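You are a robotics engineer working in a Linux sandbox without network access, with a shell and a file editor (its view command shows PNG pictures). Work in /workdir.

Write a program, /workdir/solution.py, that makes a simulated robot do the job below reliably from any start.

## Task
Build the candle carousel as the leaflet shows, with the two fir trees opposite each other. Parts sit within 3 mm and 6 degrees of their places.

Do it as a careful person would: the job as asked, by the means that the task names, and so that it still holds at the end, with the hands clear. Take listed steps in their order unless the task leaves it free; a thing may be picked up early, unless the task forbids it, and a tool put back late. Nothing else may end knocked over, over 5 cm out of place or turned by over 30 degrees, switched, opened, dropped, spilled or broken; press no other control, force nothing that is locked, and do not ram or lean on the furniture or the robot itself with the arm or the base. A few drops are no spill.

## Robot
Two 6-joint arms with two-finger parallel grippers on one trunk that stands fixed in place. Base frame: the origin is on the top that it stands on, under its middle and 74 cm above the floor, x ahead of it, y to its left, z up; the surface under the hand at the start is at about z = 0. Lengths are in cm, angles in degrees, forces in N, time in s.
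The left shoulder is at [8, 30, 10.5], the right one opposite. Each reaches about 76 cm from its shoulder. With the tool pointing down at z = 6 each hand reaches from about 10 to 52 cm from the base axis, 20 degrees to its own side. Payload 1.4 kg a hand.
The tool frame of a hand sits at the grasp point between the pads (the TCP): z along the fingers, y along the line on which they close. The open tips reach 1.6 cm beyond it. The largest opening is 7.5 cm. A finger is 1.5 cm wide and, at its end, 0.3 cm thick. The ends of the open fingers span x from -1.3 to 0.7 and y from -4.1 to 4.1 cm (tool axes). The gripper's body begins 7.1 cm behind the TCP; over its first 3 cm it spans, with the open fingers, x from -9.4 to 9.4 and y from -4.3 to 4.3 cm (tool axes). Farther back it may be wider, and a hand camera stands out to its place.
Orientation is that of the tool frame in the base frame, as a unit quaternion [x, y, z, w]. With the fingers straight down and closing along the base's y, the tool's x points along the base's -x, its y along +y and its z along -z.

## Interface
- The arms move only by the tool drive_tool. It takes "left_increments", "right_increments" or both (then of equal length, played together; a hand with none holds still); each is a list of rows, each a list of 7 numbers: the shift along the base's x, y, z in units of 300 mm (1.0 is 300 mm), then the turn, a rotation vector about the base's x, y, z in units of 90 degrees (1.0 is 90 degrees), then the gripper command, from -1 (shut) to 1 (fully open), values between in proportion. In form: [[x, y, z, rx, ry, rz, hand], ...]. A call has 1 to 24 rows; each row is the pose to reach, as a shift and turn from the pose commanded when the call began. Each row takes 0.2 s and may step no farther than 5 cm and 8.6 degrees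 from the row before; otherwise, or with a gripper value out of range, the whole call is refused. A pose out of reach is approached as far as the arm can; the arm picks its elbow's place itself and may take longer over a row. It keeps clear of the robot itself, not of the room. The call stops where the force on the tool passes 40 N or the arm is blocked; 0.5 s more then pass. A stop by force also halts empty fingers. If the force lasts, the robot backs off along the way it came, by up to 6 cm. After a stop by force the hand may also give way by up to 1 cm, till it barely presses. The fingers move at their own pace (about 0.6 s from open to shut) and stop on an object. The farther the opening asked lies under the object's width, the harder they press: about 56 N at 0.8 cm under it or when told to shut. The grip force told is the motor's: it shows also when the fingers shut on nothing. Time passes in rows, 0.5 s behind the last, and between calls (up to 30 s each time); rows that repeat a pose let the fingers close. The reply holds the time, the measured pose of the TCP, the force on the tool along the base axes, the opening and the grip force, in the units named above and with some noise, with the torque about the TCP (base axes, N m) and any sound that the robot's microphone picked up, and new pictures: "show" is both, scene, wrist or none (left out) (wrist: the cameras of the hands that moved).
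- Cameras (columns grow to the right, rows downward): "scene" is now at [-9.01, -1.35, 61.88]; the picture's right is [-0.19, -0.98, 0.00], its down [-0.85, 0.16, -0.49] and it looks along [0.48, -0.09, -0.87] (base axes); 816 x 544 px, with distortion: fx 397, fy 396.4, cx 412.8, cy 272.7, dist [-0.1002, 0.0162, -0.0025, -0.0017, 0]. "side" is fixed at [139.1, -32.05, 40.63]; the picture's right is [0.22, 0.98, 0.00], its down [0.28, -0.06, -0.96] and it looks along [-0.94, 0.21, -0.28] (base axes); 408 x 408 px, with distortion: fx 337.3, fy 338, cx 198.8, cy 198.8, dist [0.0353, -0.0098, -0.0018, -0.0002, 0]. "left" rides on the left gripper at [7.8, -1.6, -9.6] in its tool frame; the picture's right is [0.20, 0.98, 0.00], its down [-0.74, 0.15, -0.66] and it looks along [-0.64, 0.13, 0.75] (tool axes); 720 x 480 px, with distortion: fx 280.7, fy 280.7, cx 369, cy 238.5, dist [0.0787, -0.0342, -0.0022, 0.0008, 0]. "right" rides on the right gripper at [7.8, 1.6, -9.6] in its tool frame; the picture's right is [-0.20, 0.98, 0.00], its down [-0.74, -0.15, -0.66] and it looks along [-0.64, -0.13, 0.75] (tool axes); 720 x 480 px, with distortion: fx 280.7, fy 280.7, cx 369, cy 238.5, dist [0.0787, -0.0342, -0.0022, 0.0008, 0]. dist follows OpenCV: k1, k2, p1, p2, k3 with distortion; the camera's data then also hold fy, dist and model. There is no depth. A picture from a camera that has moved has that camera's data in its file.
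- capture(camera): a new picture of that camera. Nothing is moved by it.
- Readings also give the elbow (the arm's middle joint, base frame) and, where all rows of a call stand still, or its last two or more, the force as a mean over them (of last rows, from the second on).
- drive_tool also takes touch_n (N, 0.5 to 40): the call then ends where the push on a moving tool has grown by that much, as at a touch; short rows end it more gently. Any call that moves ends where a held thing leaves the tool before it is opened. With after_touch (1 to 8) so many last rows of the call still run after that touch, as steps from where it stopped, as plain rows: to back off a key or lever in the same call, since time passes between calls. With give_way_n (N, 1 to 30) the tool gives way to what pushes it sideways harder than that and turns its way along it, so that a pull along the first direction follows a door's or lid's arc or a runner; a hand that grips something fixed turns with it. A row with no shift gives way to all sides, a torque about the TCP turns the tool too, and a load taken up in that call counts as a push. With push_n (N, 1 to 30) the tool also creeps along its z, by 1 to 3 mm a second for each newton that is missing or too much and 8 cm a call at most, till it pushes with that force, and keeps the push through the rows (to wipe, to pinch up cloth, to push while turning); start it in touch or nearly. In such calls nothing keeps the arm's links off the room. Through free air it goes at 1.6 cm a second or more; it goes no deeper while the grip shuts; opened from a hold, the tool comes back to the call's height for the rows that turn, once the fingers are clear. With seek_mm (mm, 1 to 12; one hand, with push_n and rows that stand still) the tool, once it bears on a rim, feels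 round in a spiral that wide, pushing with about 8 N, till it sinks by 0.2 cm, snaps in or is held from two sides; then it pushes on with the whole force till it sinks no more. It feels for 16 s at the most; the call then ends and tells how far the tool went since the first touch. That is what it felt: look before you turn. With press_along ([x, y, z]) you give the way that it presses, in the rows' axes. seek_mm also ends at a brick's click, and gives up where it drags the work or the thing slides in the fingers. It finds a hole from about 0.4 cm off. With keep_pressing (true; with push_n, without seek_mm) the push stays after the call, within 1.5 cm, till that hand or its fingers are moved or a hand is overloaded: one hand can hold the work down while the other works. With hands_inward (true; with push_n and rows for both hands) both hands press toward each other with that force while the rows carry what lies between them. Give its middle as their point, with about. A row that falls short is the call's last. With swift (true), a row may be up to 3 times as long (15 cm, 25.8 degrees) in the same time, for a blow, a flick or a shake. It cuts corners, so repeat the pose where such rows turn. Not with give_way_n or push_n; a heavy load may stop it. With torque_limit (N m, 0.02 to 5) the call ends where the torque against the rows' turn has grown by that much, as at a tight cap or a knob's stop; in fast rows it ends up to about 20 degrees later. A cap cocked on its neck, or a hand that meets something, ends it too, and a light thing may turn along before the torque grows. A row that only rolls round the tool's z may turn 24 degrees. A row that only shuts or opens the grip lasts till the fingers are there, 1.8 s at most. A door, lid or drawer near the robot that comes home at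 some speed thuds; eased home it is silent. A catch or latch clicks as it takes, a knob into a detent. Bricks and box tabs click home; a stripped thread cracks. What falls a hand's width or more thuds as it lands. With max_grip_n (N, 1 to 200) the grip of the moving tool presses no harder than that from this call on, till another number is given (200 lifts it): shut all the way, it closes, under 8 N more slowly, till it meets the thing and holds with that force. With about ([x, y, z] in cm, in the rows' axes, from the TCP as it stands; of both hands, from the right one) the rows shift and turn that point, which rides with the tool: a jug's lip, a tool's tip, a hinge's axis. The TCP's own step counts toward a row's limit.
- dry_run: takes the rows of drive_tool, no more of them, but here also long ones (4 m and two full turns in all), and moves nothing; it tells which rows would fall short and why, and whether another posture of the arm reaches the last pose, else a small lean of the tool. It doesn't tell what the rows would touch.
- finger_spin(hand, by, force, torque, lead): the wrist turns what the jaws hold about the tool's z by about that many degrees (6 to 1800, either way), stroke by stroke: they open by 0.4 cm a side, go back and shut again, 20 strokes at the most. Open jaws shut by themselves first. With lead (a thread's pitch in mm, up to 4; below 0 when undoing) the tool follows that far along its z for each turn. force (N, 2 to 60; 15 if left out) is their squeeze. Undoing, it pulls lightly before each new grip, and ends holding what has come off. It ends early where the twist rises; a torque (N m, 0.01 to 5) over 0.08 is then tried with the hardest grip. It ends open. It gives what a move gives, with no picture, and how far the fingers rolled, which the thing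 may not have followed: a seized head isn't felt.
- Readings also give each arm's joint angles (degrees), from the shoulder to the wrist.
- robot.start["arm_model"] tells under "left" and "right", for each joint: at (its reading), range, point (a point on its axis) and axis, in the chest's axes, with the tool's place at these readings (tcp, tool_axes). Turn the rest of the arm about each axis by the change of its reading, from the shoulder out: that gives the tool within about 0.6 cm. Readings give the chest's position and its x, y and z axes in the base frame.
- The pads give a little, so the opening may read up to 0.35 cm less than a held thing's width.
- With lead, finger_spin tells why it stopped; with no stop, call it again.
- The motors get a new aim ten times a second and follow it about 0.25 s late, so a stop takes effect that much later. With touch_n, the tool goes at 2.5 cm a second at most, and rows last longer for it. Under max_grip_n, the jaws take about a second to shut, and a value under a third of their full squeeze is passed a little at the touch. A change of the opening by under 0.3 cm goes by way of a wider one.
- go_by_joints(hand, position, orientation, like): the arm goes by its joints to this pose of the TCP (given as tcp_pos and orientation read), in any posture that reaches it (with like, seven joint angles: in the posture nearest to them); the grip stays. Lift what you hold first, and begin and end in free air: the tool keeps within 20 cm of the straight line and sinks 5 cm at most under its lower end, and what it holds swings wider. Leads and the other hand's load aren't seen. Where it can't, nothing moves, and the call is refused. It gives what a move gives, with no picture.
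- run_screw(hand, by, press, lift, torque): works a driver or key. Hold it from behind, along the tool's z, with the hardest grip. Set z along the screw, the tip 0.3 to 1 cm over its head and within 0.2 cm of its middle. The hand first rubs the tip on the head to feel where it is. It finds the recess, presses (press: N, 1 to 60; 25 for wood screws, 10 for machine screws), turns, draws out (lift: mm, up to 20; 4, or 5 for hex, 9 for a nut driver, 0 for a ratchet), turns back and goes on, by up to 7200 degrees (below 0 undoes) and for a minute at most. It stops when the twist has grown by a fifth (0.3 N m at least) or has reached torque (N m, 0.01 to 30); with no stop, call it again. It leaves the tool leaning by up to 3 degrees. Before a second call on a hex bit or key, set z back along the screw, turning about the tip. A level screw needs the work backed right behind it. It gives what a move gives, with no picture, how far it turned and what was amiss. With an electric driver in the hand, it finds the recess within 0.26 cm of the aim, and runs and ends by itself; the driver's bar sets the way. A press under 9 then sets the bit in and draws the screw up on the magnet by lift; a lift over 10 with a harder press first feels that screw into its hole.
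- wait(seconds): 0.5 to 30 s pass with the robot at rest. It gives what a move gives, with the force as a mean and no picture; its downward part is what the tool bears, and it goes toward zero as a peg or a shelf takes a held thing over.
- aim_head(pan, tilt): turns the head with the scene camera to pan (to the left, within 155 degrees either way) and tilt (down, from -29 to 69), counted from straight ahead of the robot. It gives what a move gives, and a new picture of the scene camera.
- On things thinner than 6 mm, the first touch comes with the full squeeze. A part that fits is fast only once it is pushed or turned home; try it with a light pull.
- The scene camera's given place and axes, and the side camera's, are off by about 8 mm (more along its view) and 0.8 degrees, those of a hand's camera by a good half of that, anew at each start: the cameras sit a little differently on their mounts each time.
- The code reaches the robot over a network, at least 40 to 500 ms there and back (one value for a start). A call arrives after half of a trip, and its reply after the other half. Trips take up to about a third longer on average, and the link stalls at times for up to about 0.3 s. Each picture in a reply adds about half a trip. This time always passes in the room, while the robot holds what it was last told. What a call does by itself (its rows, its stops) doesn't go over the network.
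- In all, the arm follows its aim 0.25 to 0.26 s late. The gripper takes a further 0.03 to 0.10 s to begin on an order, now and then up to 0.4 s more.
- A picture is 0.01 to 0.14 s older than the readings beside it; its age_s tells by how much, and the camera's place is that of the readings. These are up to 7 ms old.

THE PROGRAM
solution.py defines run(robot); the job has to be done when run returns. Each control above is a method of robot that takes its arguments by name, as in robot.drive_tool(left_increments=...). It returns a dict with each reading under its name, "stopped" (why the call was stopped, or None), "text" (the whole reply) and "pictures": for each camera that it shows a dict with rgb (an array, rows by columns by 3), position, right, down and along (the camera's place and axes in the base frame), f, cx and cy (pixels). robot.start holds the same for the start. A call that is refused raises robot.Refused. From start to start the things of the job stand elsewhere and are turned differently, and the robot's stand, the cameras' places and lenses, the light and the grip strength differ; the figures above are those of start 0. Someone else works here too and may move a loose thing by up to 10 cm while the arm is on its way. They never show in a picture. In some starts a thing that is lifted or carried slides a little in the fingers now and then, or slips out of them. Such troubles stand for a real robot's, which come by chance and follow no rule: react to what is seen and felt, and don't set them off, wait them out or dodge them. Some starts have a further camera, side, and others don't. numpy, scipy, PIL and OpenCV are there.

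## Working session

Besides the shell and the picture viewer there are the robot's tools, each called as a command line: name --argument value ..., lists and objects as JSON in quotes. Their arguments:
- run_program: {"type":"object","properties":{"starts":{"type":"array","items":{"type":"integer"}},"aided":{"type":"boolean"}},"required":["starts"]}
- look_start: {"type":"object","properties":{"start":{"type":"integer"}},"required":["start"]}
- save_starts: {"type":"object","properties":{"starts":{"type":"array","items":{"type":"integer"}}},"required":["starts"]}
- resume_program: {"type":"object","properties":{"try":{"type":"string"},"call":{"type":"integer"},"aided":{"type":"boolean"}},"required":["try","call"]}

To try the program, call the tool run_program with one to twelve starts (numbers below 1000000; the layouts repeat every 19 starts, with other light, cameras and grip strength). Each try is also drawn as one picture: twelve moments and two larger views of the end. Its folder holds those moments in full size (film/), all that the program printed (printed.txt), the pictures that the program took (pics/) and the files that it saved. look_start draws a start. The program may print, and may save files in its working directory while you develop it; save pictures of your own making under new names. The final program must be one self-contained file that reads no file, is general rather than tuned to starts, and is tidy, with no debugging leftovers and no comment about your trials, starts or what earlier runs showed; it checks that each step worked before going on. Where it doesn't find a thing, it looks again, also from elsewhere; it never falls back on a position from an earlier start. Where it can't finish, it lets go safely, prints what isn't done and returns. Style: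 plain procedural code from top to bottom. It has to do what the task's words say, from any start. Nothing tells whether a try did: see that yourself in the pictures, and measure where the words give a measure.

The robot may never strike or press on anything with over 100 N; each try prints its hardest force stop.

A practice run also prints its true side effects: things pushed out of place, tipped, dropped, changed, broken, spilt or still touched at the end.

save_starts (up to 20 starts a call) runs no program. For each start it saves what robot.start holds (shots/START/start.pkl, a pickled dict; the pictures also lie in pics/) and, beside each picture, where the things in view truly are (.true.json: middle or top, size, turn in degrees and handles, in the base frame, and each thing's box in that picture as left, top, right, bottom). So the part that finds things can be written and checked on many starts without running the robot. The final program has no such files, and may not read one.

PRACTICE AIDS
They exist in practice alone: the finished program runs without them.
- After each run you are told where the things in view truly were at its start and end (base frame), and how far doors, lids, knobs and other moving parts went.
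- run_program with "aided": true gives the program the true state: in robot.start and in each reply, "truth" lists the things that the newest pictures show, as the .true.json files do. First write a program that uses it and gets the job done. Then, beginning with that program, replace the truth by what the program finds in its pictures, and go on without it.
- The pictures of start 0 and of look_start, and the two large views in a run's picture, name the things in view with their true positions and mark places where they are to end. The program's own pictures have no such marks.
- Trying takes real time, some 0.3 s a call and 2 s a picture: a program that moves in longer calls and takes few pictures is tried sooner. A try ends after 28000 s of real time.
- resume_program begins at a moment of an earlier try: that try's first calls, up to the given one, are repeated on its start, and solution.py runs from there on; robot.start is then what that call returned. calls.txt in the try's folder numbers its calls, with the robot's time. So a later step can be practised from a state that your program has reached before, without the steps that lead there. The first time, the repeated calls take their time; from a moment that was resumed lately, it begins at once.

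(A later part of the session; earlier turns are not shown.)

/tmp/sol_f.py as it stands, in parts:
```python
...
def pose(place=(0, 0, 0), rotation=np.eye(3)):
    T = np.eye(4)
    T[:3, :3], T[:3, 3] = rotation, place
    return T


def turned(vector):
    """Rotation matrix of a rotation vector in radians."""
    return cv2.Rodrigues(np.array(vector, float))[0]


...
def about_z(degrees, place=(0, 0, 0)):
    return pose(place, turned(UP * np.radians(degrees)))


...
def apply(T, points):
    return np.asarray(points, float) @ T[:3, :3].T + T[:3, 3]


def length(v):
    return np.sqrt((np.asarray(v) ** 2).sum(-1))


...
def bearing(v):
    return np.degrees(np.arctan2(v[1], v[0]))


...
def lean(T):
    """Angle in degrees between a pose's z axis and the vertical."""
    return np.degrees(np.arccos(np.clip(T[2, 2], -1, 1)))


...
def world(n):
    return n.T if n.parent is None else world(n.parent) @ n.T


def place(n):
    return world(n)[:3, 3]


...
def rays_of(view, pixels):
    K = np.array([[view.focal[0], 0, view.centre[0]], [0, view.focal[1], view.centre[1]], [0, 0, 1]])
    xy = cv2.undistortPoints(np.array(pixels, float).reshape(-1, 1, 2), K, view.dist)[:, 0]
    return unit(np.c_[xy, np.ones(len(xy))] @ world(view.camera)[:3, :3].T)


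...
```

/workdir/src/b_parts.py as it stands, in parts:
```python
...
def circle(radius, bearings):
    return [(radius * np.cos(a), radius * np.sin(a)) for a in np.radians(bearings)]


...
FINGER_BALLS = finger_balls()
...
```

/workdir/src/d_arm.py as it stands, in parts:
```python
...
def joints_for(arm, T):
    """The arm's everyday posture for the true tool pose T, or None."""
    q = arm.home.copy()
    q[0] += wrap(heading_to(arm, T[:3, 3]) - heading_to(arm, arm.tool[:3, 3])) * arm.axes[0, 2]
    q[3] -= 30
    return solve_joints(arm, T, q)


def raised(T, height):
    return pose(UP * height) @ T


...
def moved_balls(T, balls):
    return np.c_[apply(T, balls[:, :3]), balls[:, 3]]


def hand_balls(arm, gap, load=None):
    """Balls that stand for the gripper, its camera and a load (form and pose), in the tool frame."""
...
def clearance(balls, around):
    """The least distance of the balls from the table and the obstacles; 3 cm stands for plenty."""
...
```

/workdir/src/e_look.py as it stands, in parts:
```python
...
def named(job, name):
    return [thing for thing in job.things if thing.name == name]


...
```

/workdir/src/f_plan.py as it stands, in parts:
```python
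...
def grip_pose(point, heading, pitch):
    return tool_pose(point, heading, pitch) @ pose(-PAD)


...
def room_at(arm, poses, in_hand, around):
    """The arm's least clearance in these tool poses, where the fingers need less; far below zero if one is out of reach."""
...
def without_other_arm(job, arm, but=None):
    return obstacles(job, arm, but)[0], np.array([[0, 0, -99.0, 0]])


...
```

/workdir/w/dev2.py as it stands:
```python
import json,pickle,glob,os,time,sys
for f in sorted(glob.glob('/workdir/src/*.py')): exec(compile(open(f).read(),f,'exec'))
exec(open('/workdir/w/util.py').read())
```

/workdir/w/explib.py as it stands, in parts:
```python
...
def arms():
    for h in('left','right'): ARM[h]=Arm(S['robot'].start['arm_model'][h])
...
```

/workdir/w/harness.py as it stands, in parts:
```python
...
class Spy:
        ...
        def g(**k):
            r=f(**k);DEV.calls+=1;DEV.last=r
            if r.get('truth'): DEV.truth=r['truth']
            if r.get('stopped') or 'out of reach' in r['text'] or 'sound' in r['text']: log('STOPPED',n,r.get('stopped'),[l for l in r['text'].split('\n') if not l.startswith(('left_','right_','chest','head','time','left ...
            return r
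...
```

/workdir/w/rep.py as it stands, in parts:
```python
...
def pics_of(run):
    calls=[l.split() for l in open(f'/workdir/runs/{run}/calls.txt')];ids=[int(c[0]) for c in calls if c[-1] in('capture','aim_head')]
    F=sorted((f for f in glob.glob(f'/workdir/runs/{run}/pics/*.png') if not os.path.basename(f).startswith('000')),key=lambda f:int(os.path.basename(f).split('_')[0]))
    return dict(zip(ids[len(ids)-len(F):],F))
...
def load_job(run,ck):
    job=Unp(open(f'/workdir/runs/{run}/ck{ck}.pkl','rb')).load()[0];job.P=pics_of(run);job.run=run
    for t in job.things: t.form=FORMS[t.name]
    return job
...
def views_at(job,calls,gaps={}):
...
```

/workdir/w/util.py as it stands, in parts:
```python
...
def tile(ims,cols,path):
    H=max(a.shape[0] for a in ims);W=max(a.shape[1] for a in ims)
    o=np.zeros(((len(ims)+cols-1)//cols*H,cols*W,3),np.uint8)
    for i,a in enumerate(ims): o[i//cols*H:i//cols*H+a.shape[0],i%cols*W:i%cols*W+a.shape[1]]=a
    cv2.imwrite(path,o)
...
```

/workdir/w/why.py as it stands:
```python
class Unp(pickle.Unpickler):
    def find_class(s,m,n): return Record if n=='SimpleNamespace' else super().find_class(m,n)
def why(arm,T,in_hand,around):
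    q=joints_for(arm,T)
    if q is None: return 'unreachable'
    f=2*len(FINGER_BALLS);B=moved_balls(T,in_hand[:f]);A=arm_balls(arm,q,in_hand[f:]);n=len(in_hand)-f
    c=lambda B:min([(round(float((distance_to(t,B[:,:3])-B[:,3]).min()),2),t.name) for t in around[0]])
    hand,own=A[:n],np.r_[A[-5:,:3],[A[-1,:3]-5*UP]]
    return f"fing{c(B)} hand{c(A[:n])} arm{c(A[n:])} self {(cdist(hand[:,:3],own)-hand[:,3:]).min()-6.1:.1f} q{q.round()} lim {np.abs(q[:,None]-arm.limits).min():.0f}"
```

```bash
cd /workdir; export OMP_NUM_THREADS=1; cat > w/t2.py <<'E'
exec(open('/workdir/w/rep.py').read())
STRAIGHT_ELBOW=4
for run,ck in(('021_start3',522),('021_start17',510)):
    job=load_job(run,ck);arm=job.arms[1]
    V=sorted(named(job,'vane'),key=lambda t:length(place(t)-arm.points[0]));v=V[-1]
    around=([t for t in job.things+job.fixtures if t not in V],np.array([[0,0,-99.,0]]))
    print(arm.points,arm.tool[:3,3])
    for along,h in((2.8,1.95),(3.1,2.2)):
      for sw in(10,13,20):
        for roll in(0,6):
            row=[]
            for pitch in(50,52,54,56):
                W=world(v)@about_z(-sw)@pose((0,0,1))@pose(rotation=turned([np.radians(roll),0,0]))@pose((0,0,-1))
                G=W@grip_pose((along,0,h),180,pitch)
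                q=joints_for(arm,G);B=moved_balls(G,hand_balls(arm,2.4)[2*len(FINGER_BALLS):])
                row.append(f"{pitch}: elb {-1 if q is None else q[2]:.0f} cam {clearance(B,around):.1f}")
            print(along,sw,roll,row)
E
python3 w/t2.py
```

```text
[[  6.   -30.     6.42]
 [  8.   -29.99  10.51]
 [ 19.51 -29.91  34.27]
 [ 44.66 -29.76  36.17]
 [ 48.43 -29.74  28.67]
 [ 44.39 -29.75  25.24]] [ 39.66 -29.71  12.26]
2.8 10 0 ['50: elb -1 cam 0.6', '52: elb -1 cam 0.1', '54: elb -1 cam -0.4', '56: elb 25 cam -0.8']
2.8 10 6 ['50: elb -1 cam 0.5', '52: elb -1 cam -0.0', '54: elb 32 cam -0.5', '56: elb 40 cam -1.0']
2.8 13 0 ['50: elb -1 cam 0.6', '52: elb -1 cam 0.1', '54: elb 20 cam -0.4', '56: elb 34 cam -0.8']
2.8 13 6 ['50: elb -1 cam 0.5', '52: elb 28 cam -0.0', '54: elb 37 cam -0.5', '56: elb 44 cam -1.0']
2.8 20 0 ['50: elb -1 cam 0.6', '52: elb 27 cam 0.1', '54: elb 37 cam -0.4', '56: elb 44 cam -0.8']
2.8 20 6 ['50: elb 27 cam 0.5', '52: elb 37 cam -0.0', '54: elb 44 cam -0.5', '56: elb 50 cam -1.0']
3.1 10 0 ['50: elb -1 cam 0.9', '52: elb -1 cam 0.4', '54: elb -1 cam -0.1', '56: elb 28 cam -0.6']
3.1 10 6 ['50: elb -1 cam 0.7', '52: elb 24 cam 0.2', '54: elb 35 cam -0.3', '56: elb 42 cam -0.7']
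3.1 13 0 ['50: elb -1 cam 0.9', '52: elb -1 cam 0.4', '54: elb 25 cam -0.1', '56: elb 36 cam -0.6']
3.1 13 6 ['50: elb -1 cam 0.7', '52: elb 31 cam 0.2', '54: elb 39 cam -0.3', '56: elb 45 cam -0.7']
3.1 20 0 ['50: elb -1 cam 0.9', '52: elb 30 cam 0.4', '54: elb 39 cam -0.1', '56: elb 46 cam -0.6']
3.1 20 6 ['50: elb 31 cam 0.7', '52: elb 40 cam 0.2', '54: elb 46 cam -0.3', '56: elb 51 cam -0.7']
[[  6.01 -29.99   6.41]
 [  8.01 -29.97  10.5 ]
 [ 19.55 -29.89  34.25]
 [ 44.7  -29.71  36.13]
 [ 48.44 -29.69  28.62]
 [ 44.39 -29.7   25.2 ]] [ 39.63 -29.66  12.23]
2.8 10 0 ['50: elb -1 cam 0.6', '52: elb -1 cam 0.1', '54: elb -1 cam -0.4', '56: elb -1 cam -0.8']
2.8 10 6 ['50: elb -1 cam 0.5', '52: elb -1 cam -0.0', '54: elb 23 cam -0.5', '56: elb 34 cam -1.0']
2.8 13 0 ['50: elb -1 cam 0.6', '52: elb -1 cam 0.1', '54: elb -1 cam -0.4', '56: elb 26 cam -0.8']
2.8 13 6 ['50: elb -1 cam 0.5', '52: elb -1 cam -0.0', '54: elb 31 cam -0.5', '56: elb 39 cam -1.0']
2.8 20 0 ['50: elb -1 cam 0.6', '52: elb -1 cam 0.1', '54: elb 31 cam -0.4', '56: elb 39 cam -0.8']
2.8 20 6 ['50: elb -1 cam 0.5', '52: elb 31 cam -0.0', '54: elb 39 cam -0.5', '56: elb 46 cam -1.0']
3.1 10 0 ['50: elb -1 cam 0.9', '52: elb -1 cam 0.4', '54: elb -1 cam -0.1', '56: elb -1 cam -0.6']
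3.1 10 6 ['50: elb -1 cam 0.7', '52: elb -1 cam 0.2', '54: elb 27 cam -0.3', '56: elb 36 cam -0.8']
3.1 13 0 ['50: elb -1 cam 0.9', '52: elb -1 cam 0.4', '54: elb -1 cam -0.1', '56: elb 29 cam -0.6']
3.1 13 6 ['50: elb -1 cam 0.7', '52: elb 21 cam 0.2', '54: elb 34 cam -0.3', '56: elb 41 cam -0.8']
3.1 20 0 ['50: elb -1 cam 0.9', '52: elb 19 cam 0.4', '54: elb 34 cam -0.1', '56: elb 41 cam -0.6']
3.1 20 6 ['50: elb 20 cam 0.7', '52: elb 34 cam 0.2', '54: elb 42 cam -0.3', '56: elb 47 cam -0.8']
```

```bash
cd /workdir; export OMP_NUM_THREADS=1; cat > w/t2.py <<'E'
exec(open('/workdir/w/rep.py').read())
job=load_job('021_start3',775)
for c in(541,543,546,625,627,630,633,794,796,801):
    V,A=views_at(job,[c]);T=A[0].hand.T
    print(c,T[:3,3],'heading',round(bearing(T[:,1])-90,1),'roll',round(np.degrees(T[2,1]),1),'pitch',round(180-lean(T),1),A[0].q.round(1))
print([(place(v),round(bearing(world(v)[:,0]),1)) for v in named(job,'vane')])
ims=[]
for c,cx,cy in((621,246,468),(623,211,362)):
    a=cv2.imread(job.P[c])[::-1,::-1];a=a[max(cy-30,0):cy+12,cx-40:cx+40];ims.append(cv2.resize(a,None,fx=8,fy=8,interpolation=cv2.INTER_CUBIC))
tile(ims,2,'w/a.png')
job=load_job('021_start3',605)
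for c,uv in((621,(246,469)),(623,(211,362))):
    V,A=views_at(job,[c]);v=V[0];g=v.rgb.mean(2);u0,v0=719-uv[0],479-uv[1]
    ys,xs=np.nonzero(g[max(v0-9,0):v0+9,u0-12:u0+12]<(g[v0,u0]+g[v0,u0+12])/2);px=np.c_[xs+u0-12,ys+max(v0-9,0)]
    r=rays_of(v,px);e=place(v.camera);p=e+r*((2.08-e[2])/r[:,2:]);p=p-p.mean(0)
    print(c,len(px),[round(np.ptp(p[:,:2]@[np.cos(a),np.sin(a)]),2) for a in np.radians([0,45,90,135])],4*p[:,:2].std(0))
E
python3 w/t2.py
```

```text
541 [ 54.08 -25.2    3.65] heading 43.4 roll -0.4 pitch 52.0 [ -2.4  26.  104.1   8.4  53.8 -30.9]
543 [ 54.32 -24.86   3.58] heading 45.1 roll 0.1 pitch 52.1 [ -2.4  27.1 102.3   9.9  52.4 -32.1]
546 [ 54.43 -24.91   5.48] heading 45.5 roll -0.3 pitch 51.9 [ -2.4  25.7  99.6  14.3  52.5 -32.8]
625 [ 59.04 -30.21   3.66] heading 42.9 roll -0.2 pitch 51.8 [ -8.3  37.3  85.1  19.3  50.4 -36. ]
627 [ 59.12 -30.02   3.51] heading 44.6 roll -0.1 pitch 52.1 [ -8.4  38.2  84.   20.4  49.1 -37.6]
630 [ 58.36 -30.55   3.65] heading 46.4 roll -0.1 pitch 52.4 [ -9.4  37.4  84.8  22.   47.3 -40.4]
633 [ 58.58 -30.68   5.42] heading 46.5 roll -0.8 pitch 52.1 [ -9.4  36.6  81.9  25.7  47.6 -41. ]
794 [ 61.5  -36.05   7.09] heading 17.7 roll -0.3 pitch 52.2 [-10.8  34.8  83.4  13.4  65.9 -16.8]
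796 [ 63.33 -35.22   3.51] heading 18.1 roll -0.4 pitch 51.7 [ -9.4  41.1  81.1   9.7  66.9 -16.3]
801 [ 62.71 -34.84   3.81] heading 20.0 roll -1.1 pitch 51.3 [ -9.2  39.8  82.2  10.6  66.2 -18.2]
[(array([ 65.66, -13.96,   1.12]), np.float64(-136.1)), (array([ 70.55, -18.96,   1.12]), np.float64(-136.2)), (array([ 75.42, -23.96,   1.12]), np.float64(-136.3)), (array([ 38.63, -10.16,  20.16]), np.float64(154.7)), (array([ 38.76, -12.35,  20.21]), np.float64(-146.1)), (array([ 65.1 , -34.04,   1.12]), np.float64(-136.2))]
621 61 [np.float64(0.56), np.float64(0.54), np.float64(0.52), np.float64(0.55)] [0.6  0.56]
623 80 [np.float64(1.2), np.float64(2.09), np.float64(2.05), np.float64(0.99)] [1.64 2.41]
```

View /workdir/w/a.png

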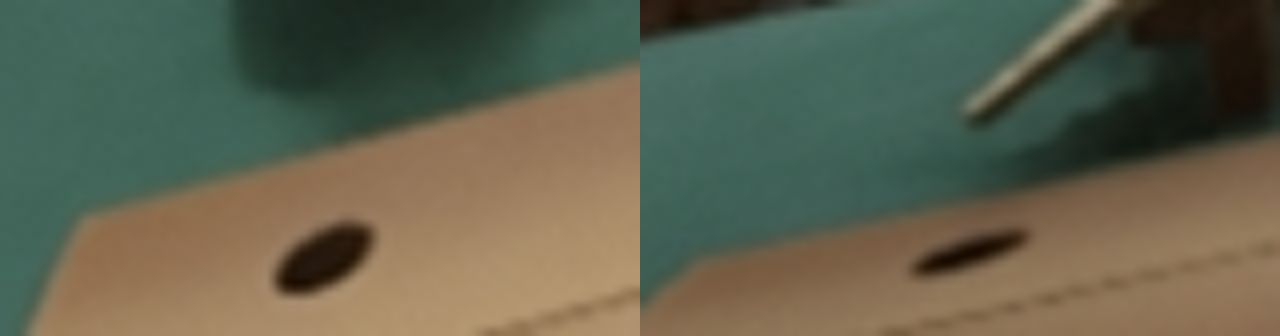

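```bash
cd /workdir; cat runs/021_start3/printed.txt | tail -20; ls runs/021_start3/film; export OMP_NUM_THREADS=1; cat > w/t1.py <<'E'
exec(open('/workdir/w/rep.py').read())
P=pics_of('021_start3')
tile([cv2.imread(P[c]) for c in(791,807)],2,'w/a.png')
E
python3 w/t1.py
```

```text
Trying again: the vane does not sit right
Trying again: the right arm was stopped: stopped in row 19 (right hand): the force on the tool passed its limit at 40 N (the readings are from after the stop); the commanded pose is now the measured one
Not finished: the vane does not go in
00_0s.png
01_60s.png
02_139s.png
03_249s.png
04_429s.png
05_547s.png
06_723s.png
07_858s.png
08_1061s.png
09_1151s.png
10_1230s.png
11_1409s.png
```

View /workdir/w/a.png

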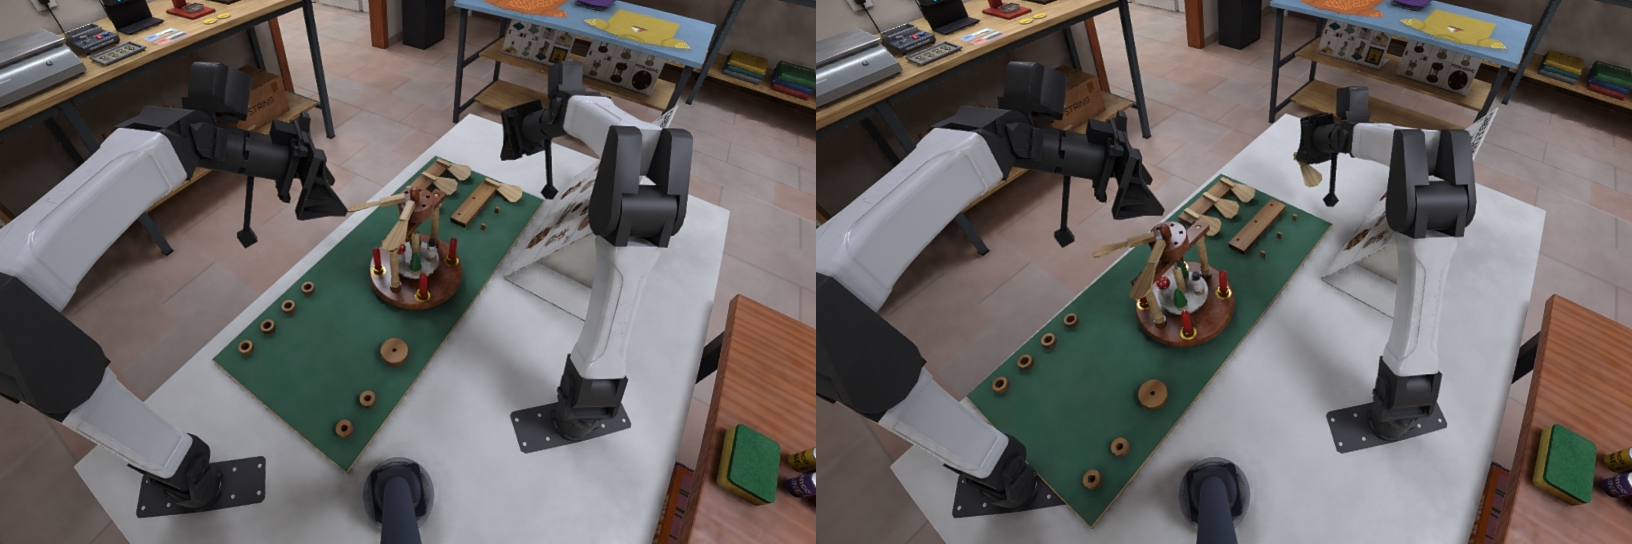

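```bash
cd /workdir; grep -h "FIND AGAIN" runs/0*/log.txt | cut -c1-170 | head -20; grep -h "MAP " runs/0*/log.txt | cut -c1-40 | tail -22 | tr '\n' ' '; cat w/fake.py | head -60; cat w/xf.py
```

```text
[698] FIND AGAIN vane ['right'] False [39.7 -8.5 19.8] [39.7 -8.5 19.8] 
[700] FIND AGAIN vane ['scene'] True [39.7 -8.5 19.8] [ 26.8 -17.1   0.7] 
[805] FIND AGAIN base ['scene'] True [ 40.9 -11.    0.7] [34.6 -0.6  0.7] <[34.7, 0.5, 2.8] 134 t0 [0.7, 4.8]>
[805] FIND AGAIN vane ['scene'] True [ 70.6 -19.    1.1] [63.9 -8.4  0.7] 
[805] FIND AGAIN vane ['scene'] True [ 75.4 -24.    1.1] [ 70.6 -15.2   0.7] 
[807] FIND AGAIN vane ['scene'] True [ 65.7 -14.    1.1] [ 54.5 -19.2   0.7] 
[16] MAP [ 42.25 -10.85] mat 0.02 base 0 [16] MAP [42.33 -9.7 ] mat 0.02 base 0.0 [16] MAP [41.2  -9.82] mat 0.02 base 0.0 [16] MAP [40.34 -8.63] mat 0.02 base 0.0 [16] MAP [40.43 -9.86] mat 0.01 base 0.0 [16] MAP [41.31 -9.33] mat 0.02 base 0.0 [16] MAP [ 41.46 -10.42] mat 0.01 base 0 [16] MAP [ 40.95 -10.92] mat 0.01 base 0 [16] MAP [40.7  -9.17] mat 0.01 base 0.0 [16] MAP [41.57 -9.74] mat 0.01 base 0.0 [22] MAP [41.32 -9.32] mat 0.02 base 0.0 [22] MAP [ 40.91 -10.92] mat 0.01 base 0 # smoke test: ideal arms, pictures are blank so every fit stays where it is.  usage: python3 w/fake.py START
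import sys,os,pickle,time,numpy as np
st=int(sys.argv[1]);d=f'/tmp/fake_start{st}';os.makedirs(d,exist_ok=True);os.chdir(d)
for f in os.listdir('.'): os.remove(f)
G={};exec(compile(open(os.environ.get('SOL','/workdir/solution.py')).read(),'solution.py','exec'),G);globals().update({k:v for k,v in G.items() if not k.startswith('__')})
class Fake:
    class Refused(Exception): pass
    def __init__(s):
        s.start=pickle.load(open('/workdir/shots/1/start.pkl','rb'));s.r=dict(s.start);s.rows=0;s.width=1.3;s.calls=0;s.pics=0
        s.arm={k:make_arm(s.start,k) for k in('left','right')};s.cmd={k:read_pose(s.start,k) for k in s.arm}
    def drive_tool(s,**k):
        s.calls+=1;n=0
        for side,a in s.arm.items():
            rows=k.get(side+'_increments')
            if not rows: continue
            assert 1<=len(rows)<=24;P=s.cmd[side];n=len(rows)
            for r in rows:
                T=twisted(s.cmd[side],np.array(r[:6])*np.repeat([30,np.pi/2],3));t=twist_between(P,T);P=T
                assert length(t[:3])<=5 and np.degrees(length(t[3:]))<=8.6 and -1<=r[6]<=1,(t,r)
                q=solve_joints(a,T,a.q,truly=False);assert q is not None;a.q=q
            s.cmd[side]=T;s.r[side+'_tcp_pos']=list(T[:3,3]);s.r[side+'_orientation']=list(Rotation.from_matrix(T[:3,:3]).as_quat())
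            s.r[side+'_joint angles']=list(np.insert(a.q,2,0));s.r[side+'_finger_gap']=max((r[6]+1)*3.75,s.width)
        s.rows+=n;s.r['text']='';return dict(s.r)
    def capture(s,camera):
        s.pics+=1;p=dict(s.start['pictures'][camera]);p['rgb']=p['rgb']*0+100;return dict(pictures={camera:p},text='')
    def wait(s,seconds): return dict(s.r)
r=Fake()
if len(sys.argv)>2:
    ck=Unp(open('/workdir/runs/'+sys.argv[2],'rb')).load()[0]
    for a in ck.arms: r.arm[a.side].q=a.q;r.cmd[a.side]=a.command;r.drive_tool(**{a.side+'_increments':[[0]*6+[1]]})
    r.start=dict(r.r)
t=time.time()
try: G['run'](r)
finally: print('calls',r.calls,'rows',r.rows,'pics',r.pics,'cpu',round(time.time()-t))
@wrap_fn('press')
def _(g,job,plan,seat,h,w=0): return g(job,plan,seat,max(h,0.05),w)
@wrap_fn('take')
def _(g,job,plan): job.robot._r.width=GRIPS[plan.part.name].width-.1;g(job,plan)
@wrap_fn('turn_carrier')
def _(g,job,c,a): job.robot._r.width=1.45;g(job,c,a)
@wrap_fn('watch')
def _(g,job,arm,spot,poses):
    g(job,arm,spot,poses);log('WATCH',arm.side,(place(arm.camera)-spot).round(0))
FRICTION[:]=0;PLAY[:]=0
def run_(robot):
    global check_places,is_missing,find_turn,support,look
    job=begin(robot);job.things=true_layout();job.fixtures.append(node('leaflet',FORMS['leaflet'],None,about_z(45,(50,-41,0))))
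    check_places=lambda job:[];is_missing=lambda *a:False;find_turn=lambda *a:0;support=lambda *a:(1,99);look=lambda job,arms,f=():[Record(view=None)]
    b=[float(x) for x in os.environ.get('BASE','41,-9.9,135').split(',')];job.things[1].T=about_z(b[2],(b[0],b[1],.7))
    job.head.T=camera_pose(robot.start['pictures']['scene'])
    for arm in job.arms:
        arm.rest=tool_pose(place(arm.hand)*[1,1,0]+[0,0,REST_HEIGHT],heading_to(arm,place(arm.hand)),35);slide(job,arm,arm.rest,step=2)
        for k in range(4): learn_errors(arm,arm.q,arm.hand.T,Record(basis=np.eye(6)*.01,doubt=np.eye(6)))
    job.steps=steps_of(job);build(job);go_to_rest(job)
```

```bash
cd /workdir; ls runs | tr '\n' ' '; grep -l -i "moved\|again" runs/01[89]*/* runs/02*/*.txt 2>/dev/null | head; for d in runs/018* runs/019*; do grep -H "MAP0" $d/log.txt | cut -c1-150; done 2>/dev/null | head -24
```

```text
003_start7 004_start4 004_start7 005_start7 006_start0 006_start1 006_start2 006_start3 006_start5 006_start6 007_start1 008_start1 009_start1 009_start2 009_start3 009_start5 010_start1 010_start2 010_start3 010_start5 011_start1 011_start2 011_start3 011_start4 012_start1 012_start3 012_start4 013_start1 013_start3 014_start1 015_start2 016_start1 017_start2 018_start1 019_start15 019_start2 020_start0 020_start12 020_start14 020_start17 020_start18 020_start3 020_start6 020_start9 021_start17 021_start3 runs/018_start1/solution.py
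runs/019_start15/log.txt
runs/019_start15/solution.py
runs/019_start2/log.txt
runs/019_start2/solution.py
runs/020_start0/log.txt
runs/020_start12/log.txt
runs/020_start14/log.txt
runs/020_start17/log.txt
runs/020_start18/log.txt
runs/019_start15/log.txt:[16] MAP0 [ 42.27 -10.89] mat 0.03 base 0.00 stan 0.08 turn 0.08 rack 0.18 vane 0.13 vane 0.18 vane 0.25 rack 0.18 vane 0.13 
runs/019_start2/log.txt:[16] MAP0 [42.34 -9.74] mat 0.07 base 0.00 stan 0.06 turn 0.06 rack 0.15 vane 0.11 vane 0.15 vane 0.19 rack 0.12 vane 0.07 van
```

```bash
cd /workdir; export OMP_NUM_THREADS=1
cat > w/t2.py <<'E'
exec(open('/workdir/w/rep.py').read())
job=load_job('021_start3',522);arm=job.arms[1];mat,base=job.things[:2];B0=base.T.copy()
job.steps=job.steps;hub=named(job,'hub')[0]
rack=min(named(job,'rack'),key=lambda t:length(place(t)-arm.points[0]));V=named(job,'vane');V0=[v.T.copy() for v in V]
way=np.array([-.707,.707,0])*8
def shift(d):
    for t in job.things:
        if t.parent is None: t.T=pose(d)@t.T
def rooms(G,gap,d,but):
    r=room_at(arm,[G,raised(G,3)],hand_balls(arm,gap),without_other_arm(job,arm,but));shift(d)
    r=min(r,room_at(arm,[pose(d)@G,raised(pose(d)@G,3)],hand_balls(arm,gap),without_other_arm(job,arm,but)));shift(-d);return round(float(r),1)
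for b in((0,0),(5,-5),(5,5),(0,-7),(7,0)):
    base.T=pose((*b,0))@B0;print('base',b)
    for stage in(0,1):
        d=way*(1-2*stage)
        if stage:
            shift(way)
            for k,v in enumerate(V): v.parent=hub;v.T=about_z(60*k,(*circle(2.24,[60*k])[0],1.6))
        print('  pinch',[(y,max((rooms(grip_pose(apply(rack.T,(.92,y,1.25)),-45,p),5.5,d,rack),p) for p in(30,35,40,45,50))) for y in(-3.5,3.5,7.5)])
        print('  push',[(H,max((rooms(grip_pose(apply(rack.T,(.92,(9.9-.02*H)*(1-2*stage),1.25)),H,p),0,d,rack),p) for p in(30,35,40,45,50))) for H in(0,15,30,45)])
        if stage:
            shift(-way)
            for v,T in zip(V,V0): v.parent=None;v.T=T.copy()
E
python3 w/t2.py
```

```text
base (0, 0)
  pinch [(-3.5, (1.2, 30)), (3.5, (1.3, 40)), (7.5, (-0.7, 40))]
  push [(0, (0.3, 45)), (15, (0.6, 50)), (30, (-0.4, 50)), (45, (-3.0, 50))]
  pinch [(-3.5, (1.2, 30)), (3.5, (1.3, 45)), (7.5, (1.3, 45))]
  push [(0, (-1.5, 30)), (15, (-0.1, 40)), (30, (1.3, 45)), (45, (1.3, 45))]
base (5, -5)
  pinch [(-3.5, (-0.8, 30)), (3.5, (0.8, 35)), (7.5, (-0.7, 40))]
  push [(0, (0.3, 45)), (15, (0.6, 50)), (30, (-0.4, 50)), (45, (-3.0, 50))]
  pinch [(-3.5, (-2.4, 30)), (3.5, (0.4, 35)), (7.5, (0.8, 40))]
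  push [(0, (-2.8, 35)), (15, (-2.6, 45)), (30, (-2.4, 45)), (45, (-1.6, 50))]
base (5, 5)
  pinch [(-3.5, (1.3, 40)), (3.5, (1.3, 40)), (7.5, (-0.7, 40))]
  push [(0, (0.3, 45)), (15, (0.6, 50)), (30, (-0.4, 50)), (45, (-3.0, 50))]
  pinch [(-3.5, (1.3, 40)), (3.5, (1.3, 45)), (7.5, (1.3, 45))]
  push [(0, (0.8, 30)), (15, (1.3, 45)), (30, (1.3, 45)), (45, (1.3, 45))]
base (0, -7)
  pinch [(-3.5, (-0.7, 35)), (3.5, (1.3, 40)), (7.5, (-0.7, 40))]
  push [(0, (0.3, 45)), (15, (0.6, 50)), (30, (-0.4, 50)), (45, (-3.0, 50))]
  pinch [(-3.5, (-0.7, 35)), (3.5, (1.0, 35)), (7.5, (0.2, 45))]
  push [(0, (-1.9, 30)), (15, (-1.9, 30)), (30, (-2.0, 45)), (45, (-1.1, 50))]
base (7, 0)
  pinch [(-3.5, (-0.1, 35)), (3.5, (1.3, 40)), (7.5, (-0.7, 40))]
  push [(0, (0.3, 45)), (15, (0.6, 50)), (30, (-0.4, 50)), (45, (-3.0, 50))]
  pinch [(-3.5, (-1.0, 30)), (3.5, (1.3, 40)), (7.5, (1.3, 45))]
  push [(0, (-1.9, 50)), (15, (-0.2, 50)), (30, (0.9, 50)), (45, (1.3, 45))]
```

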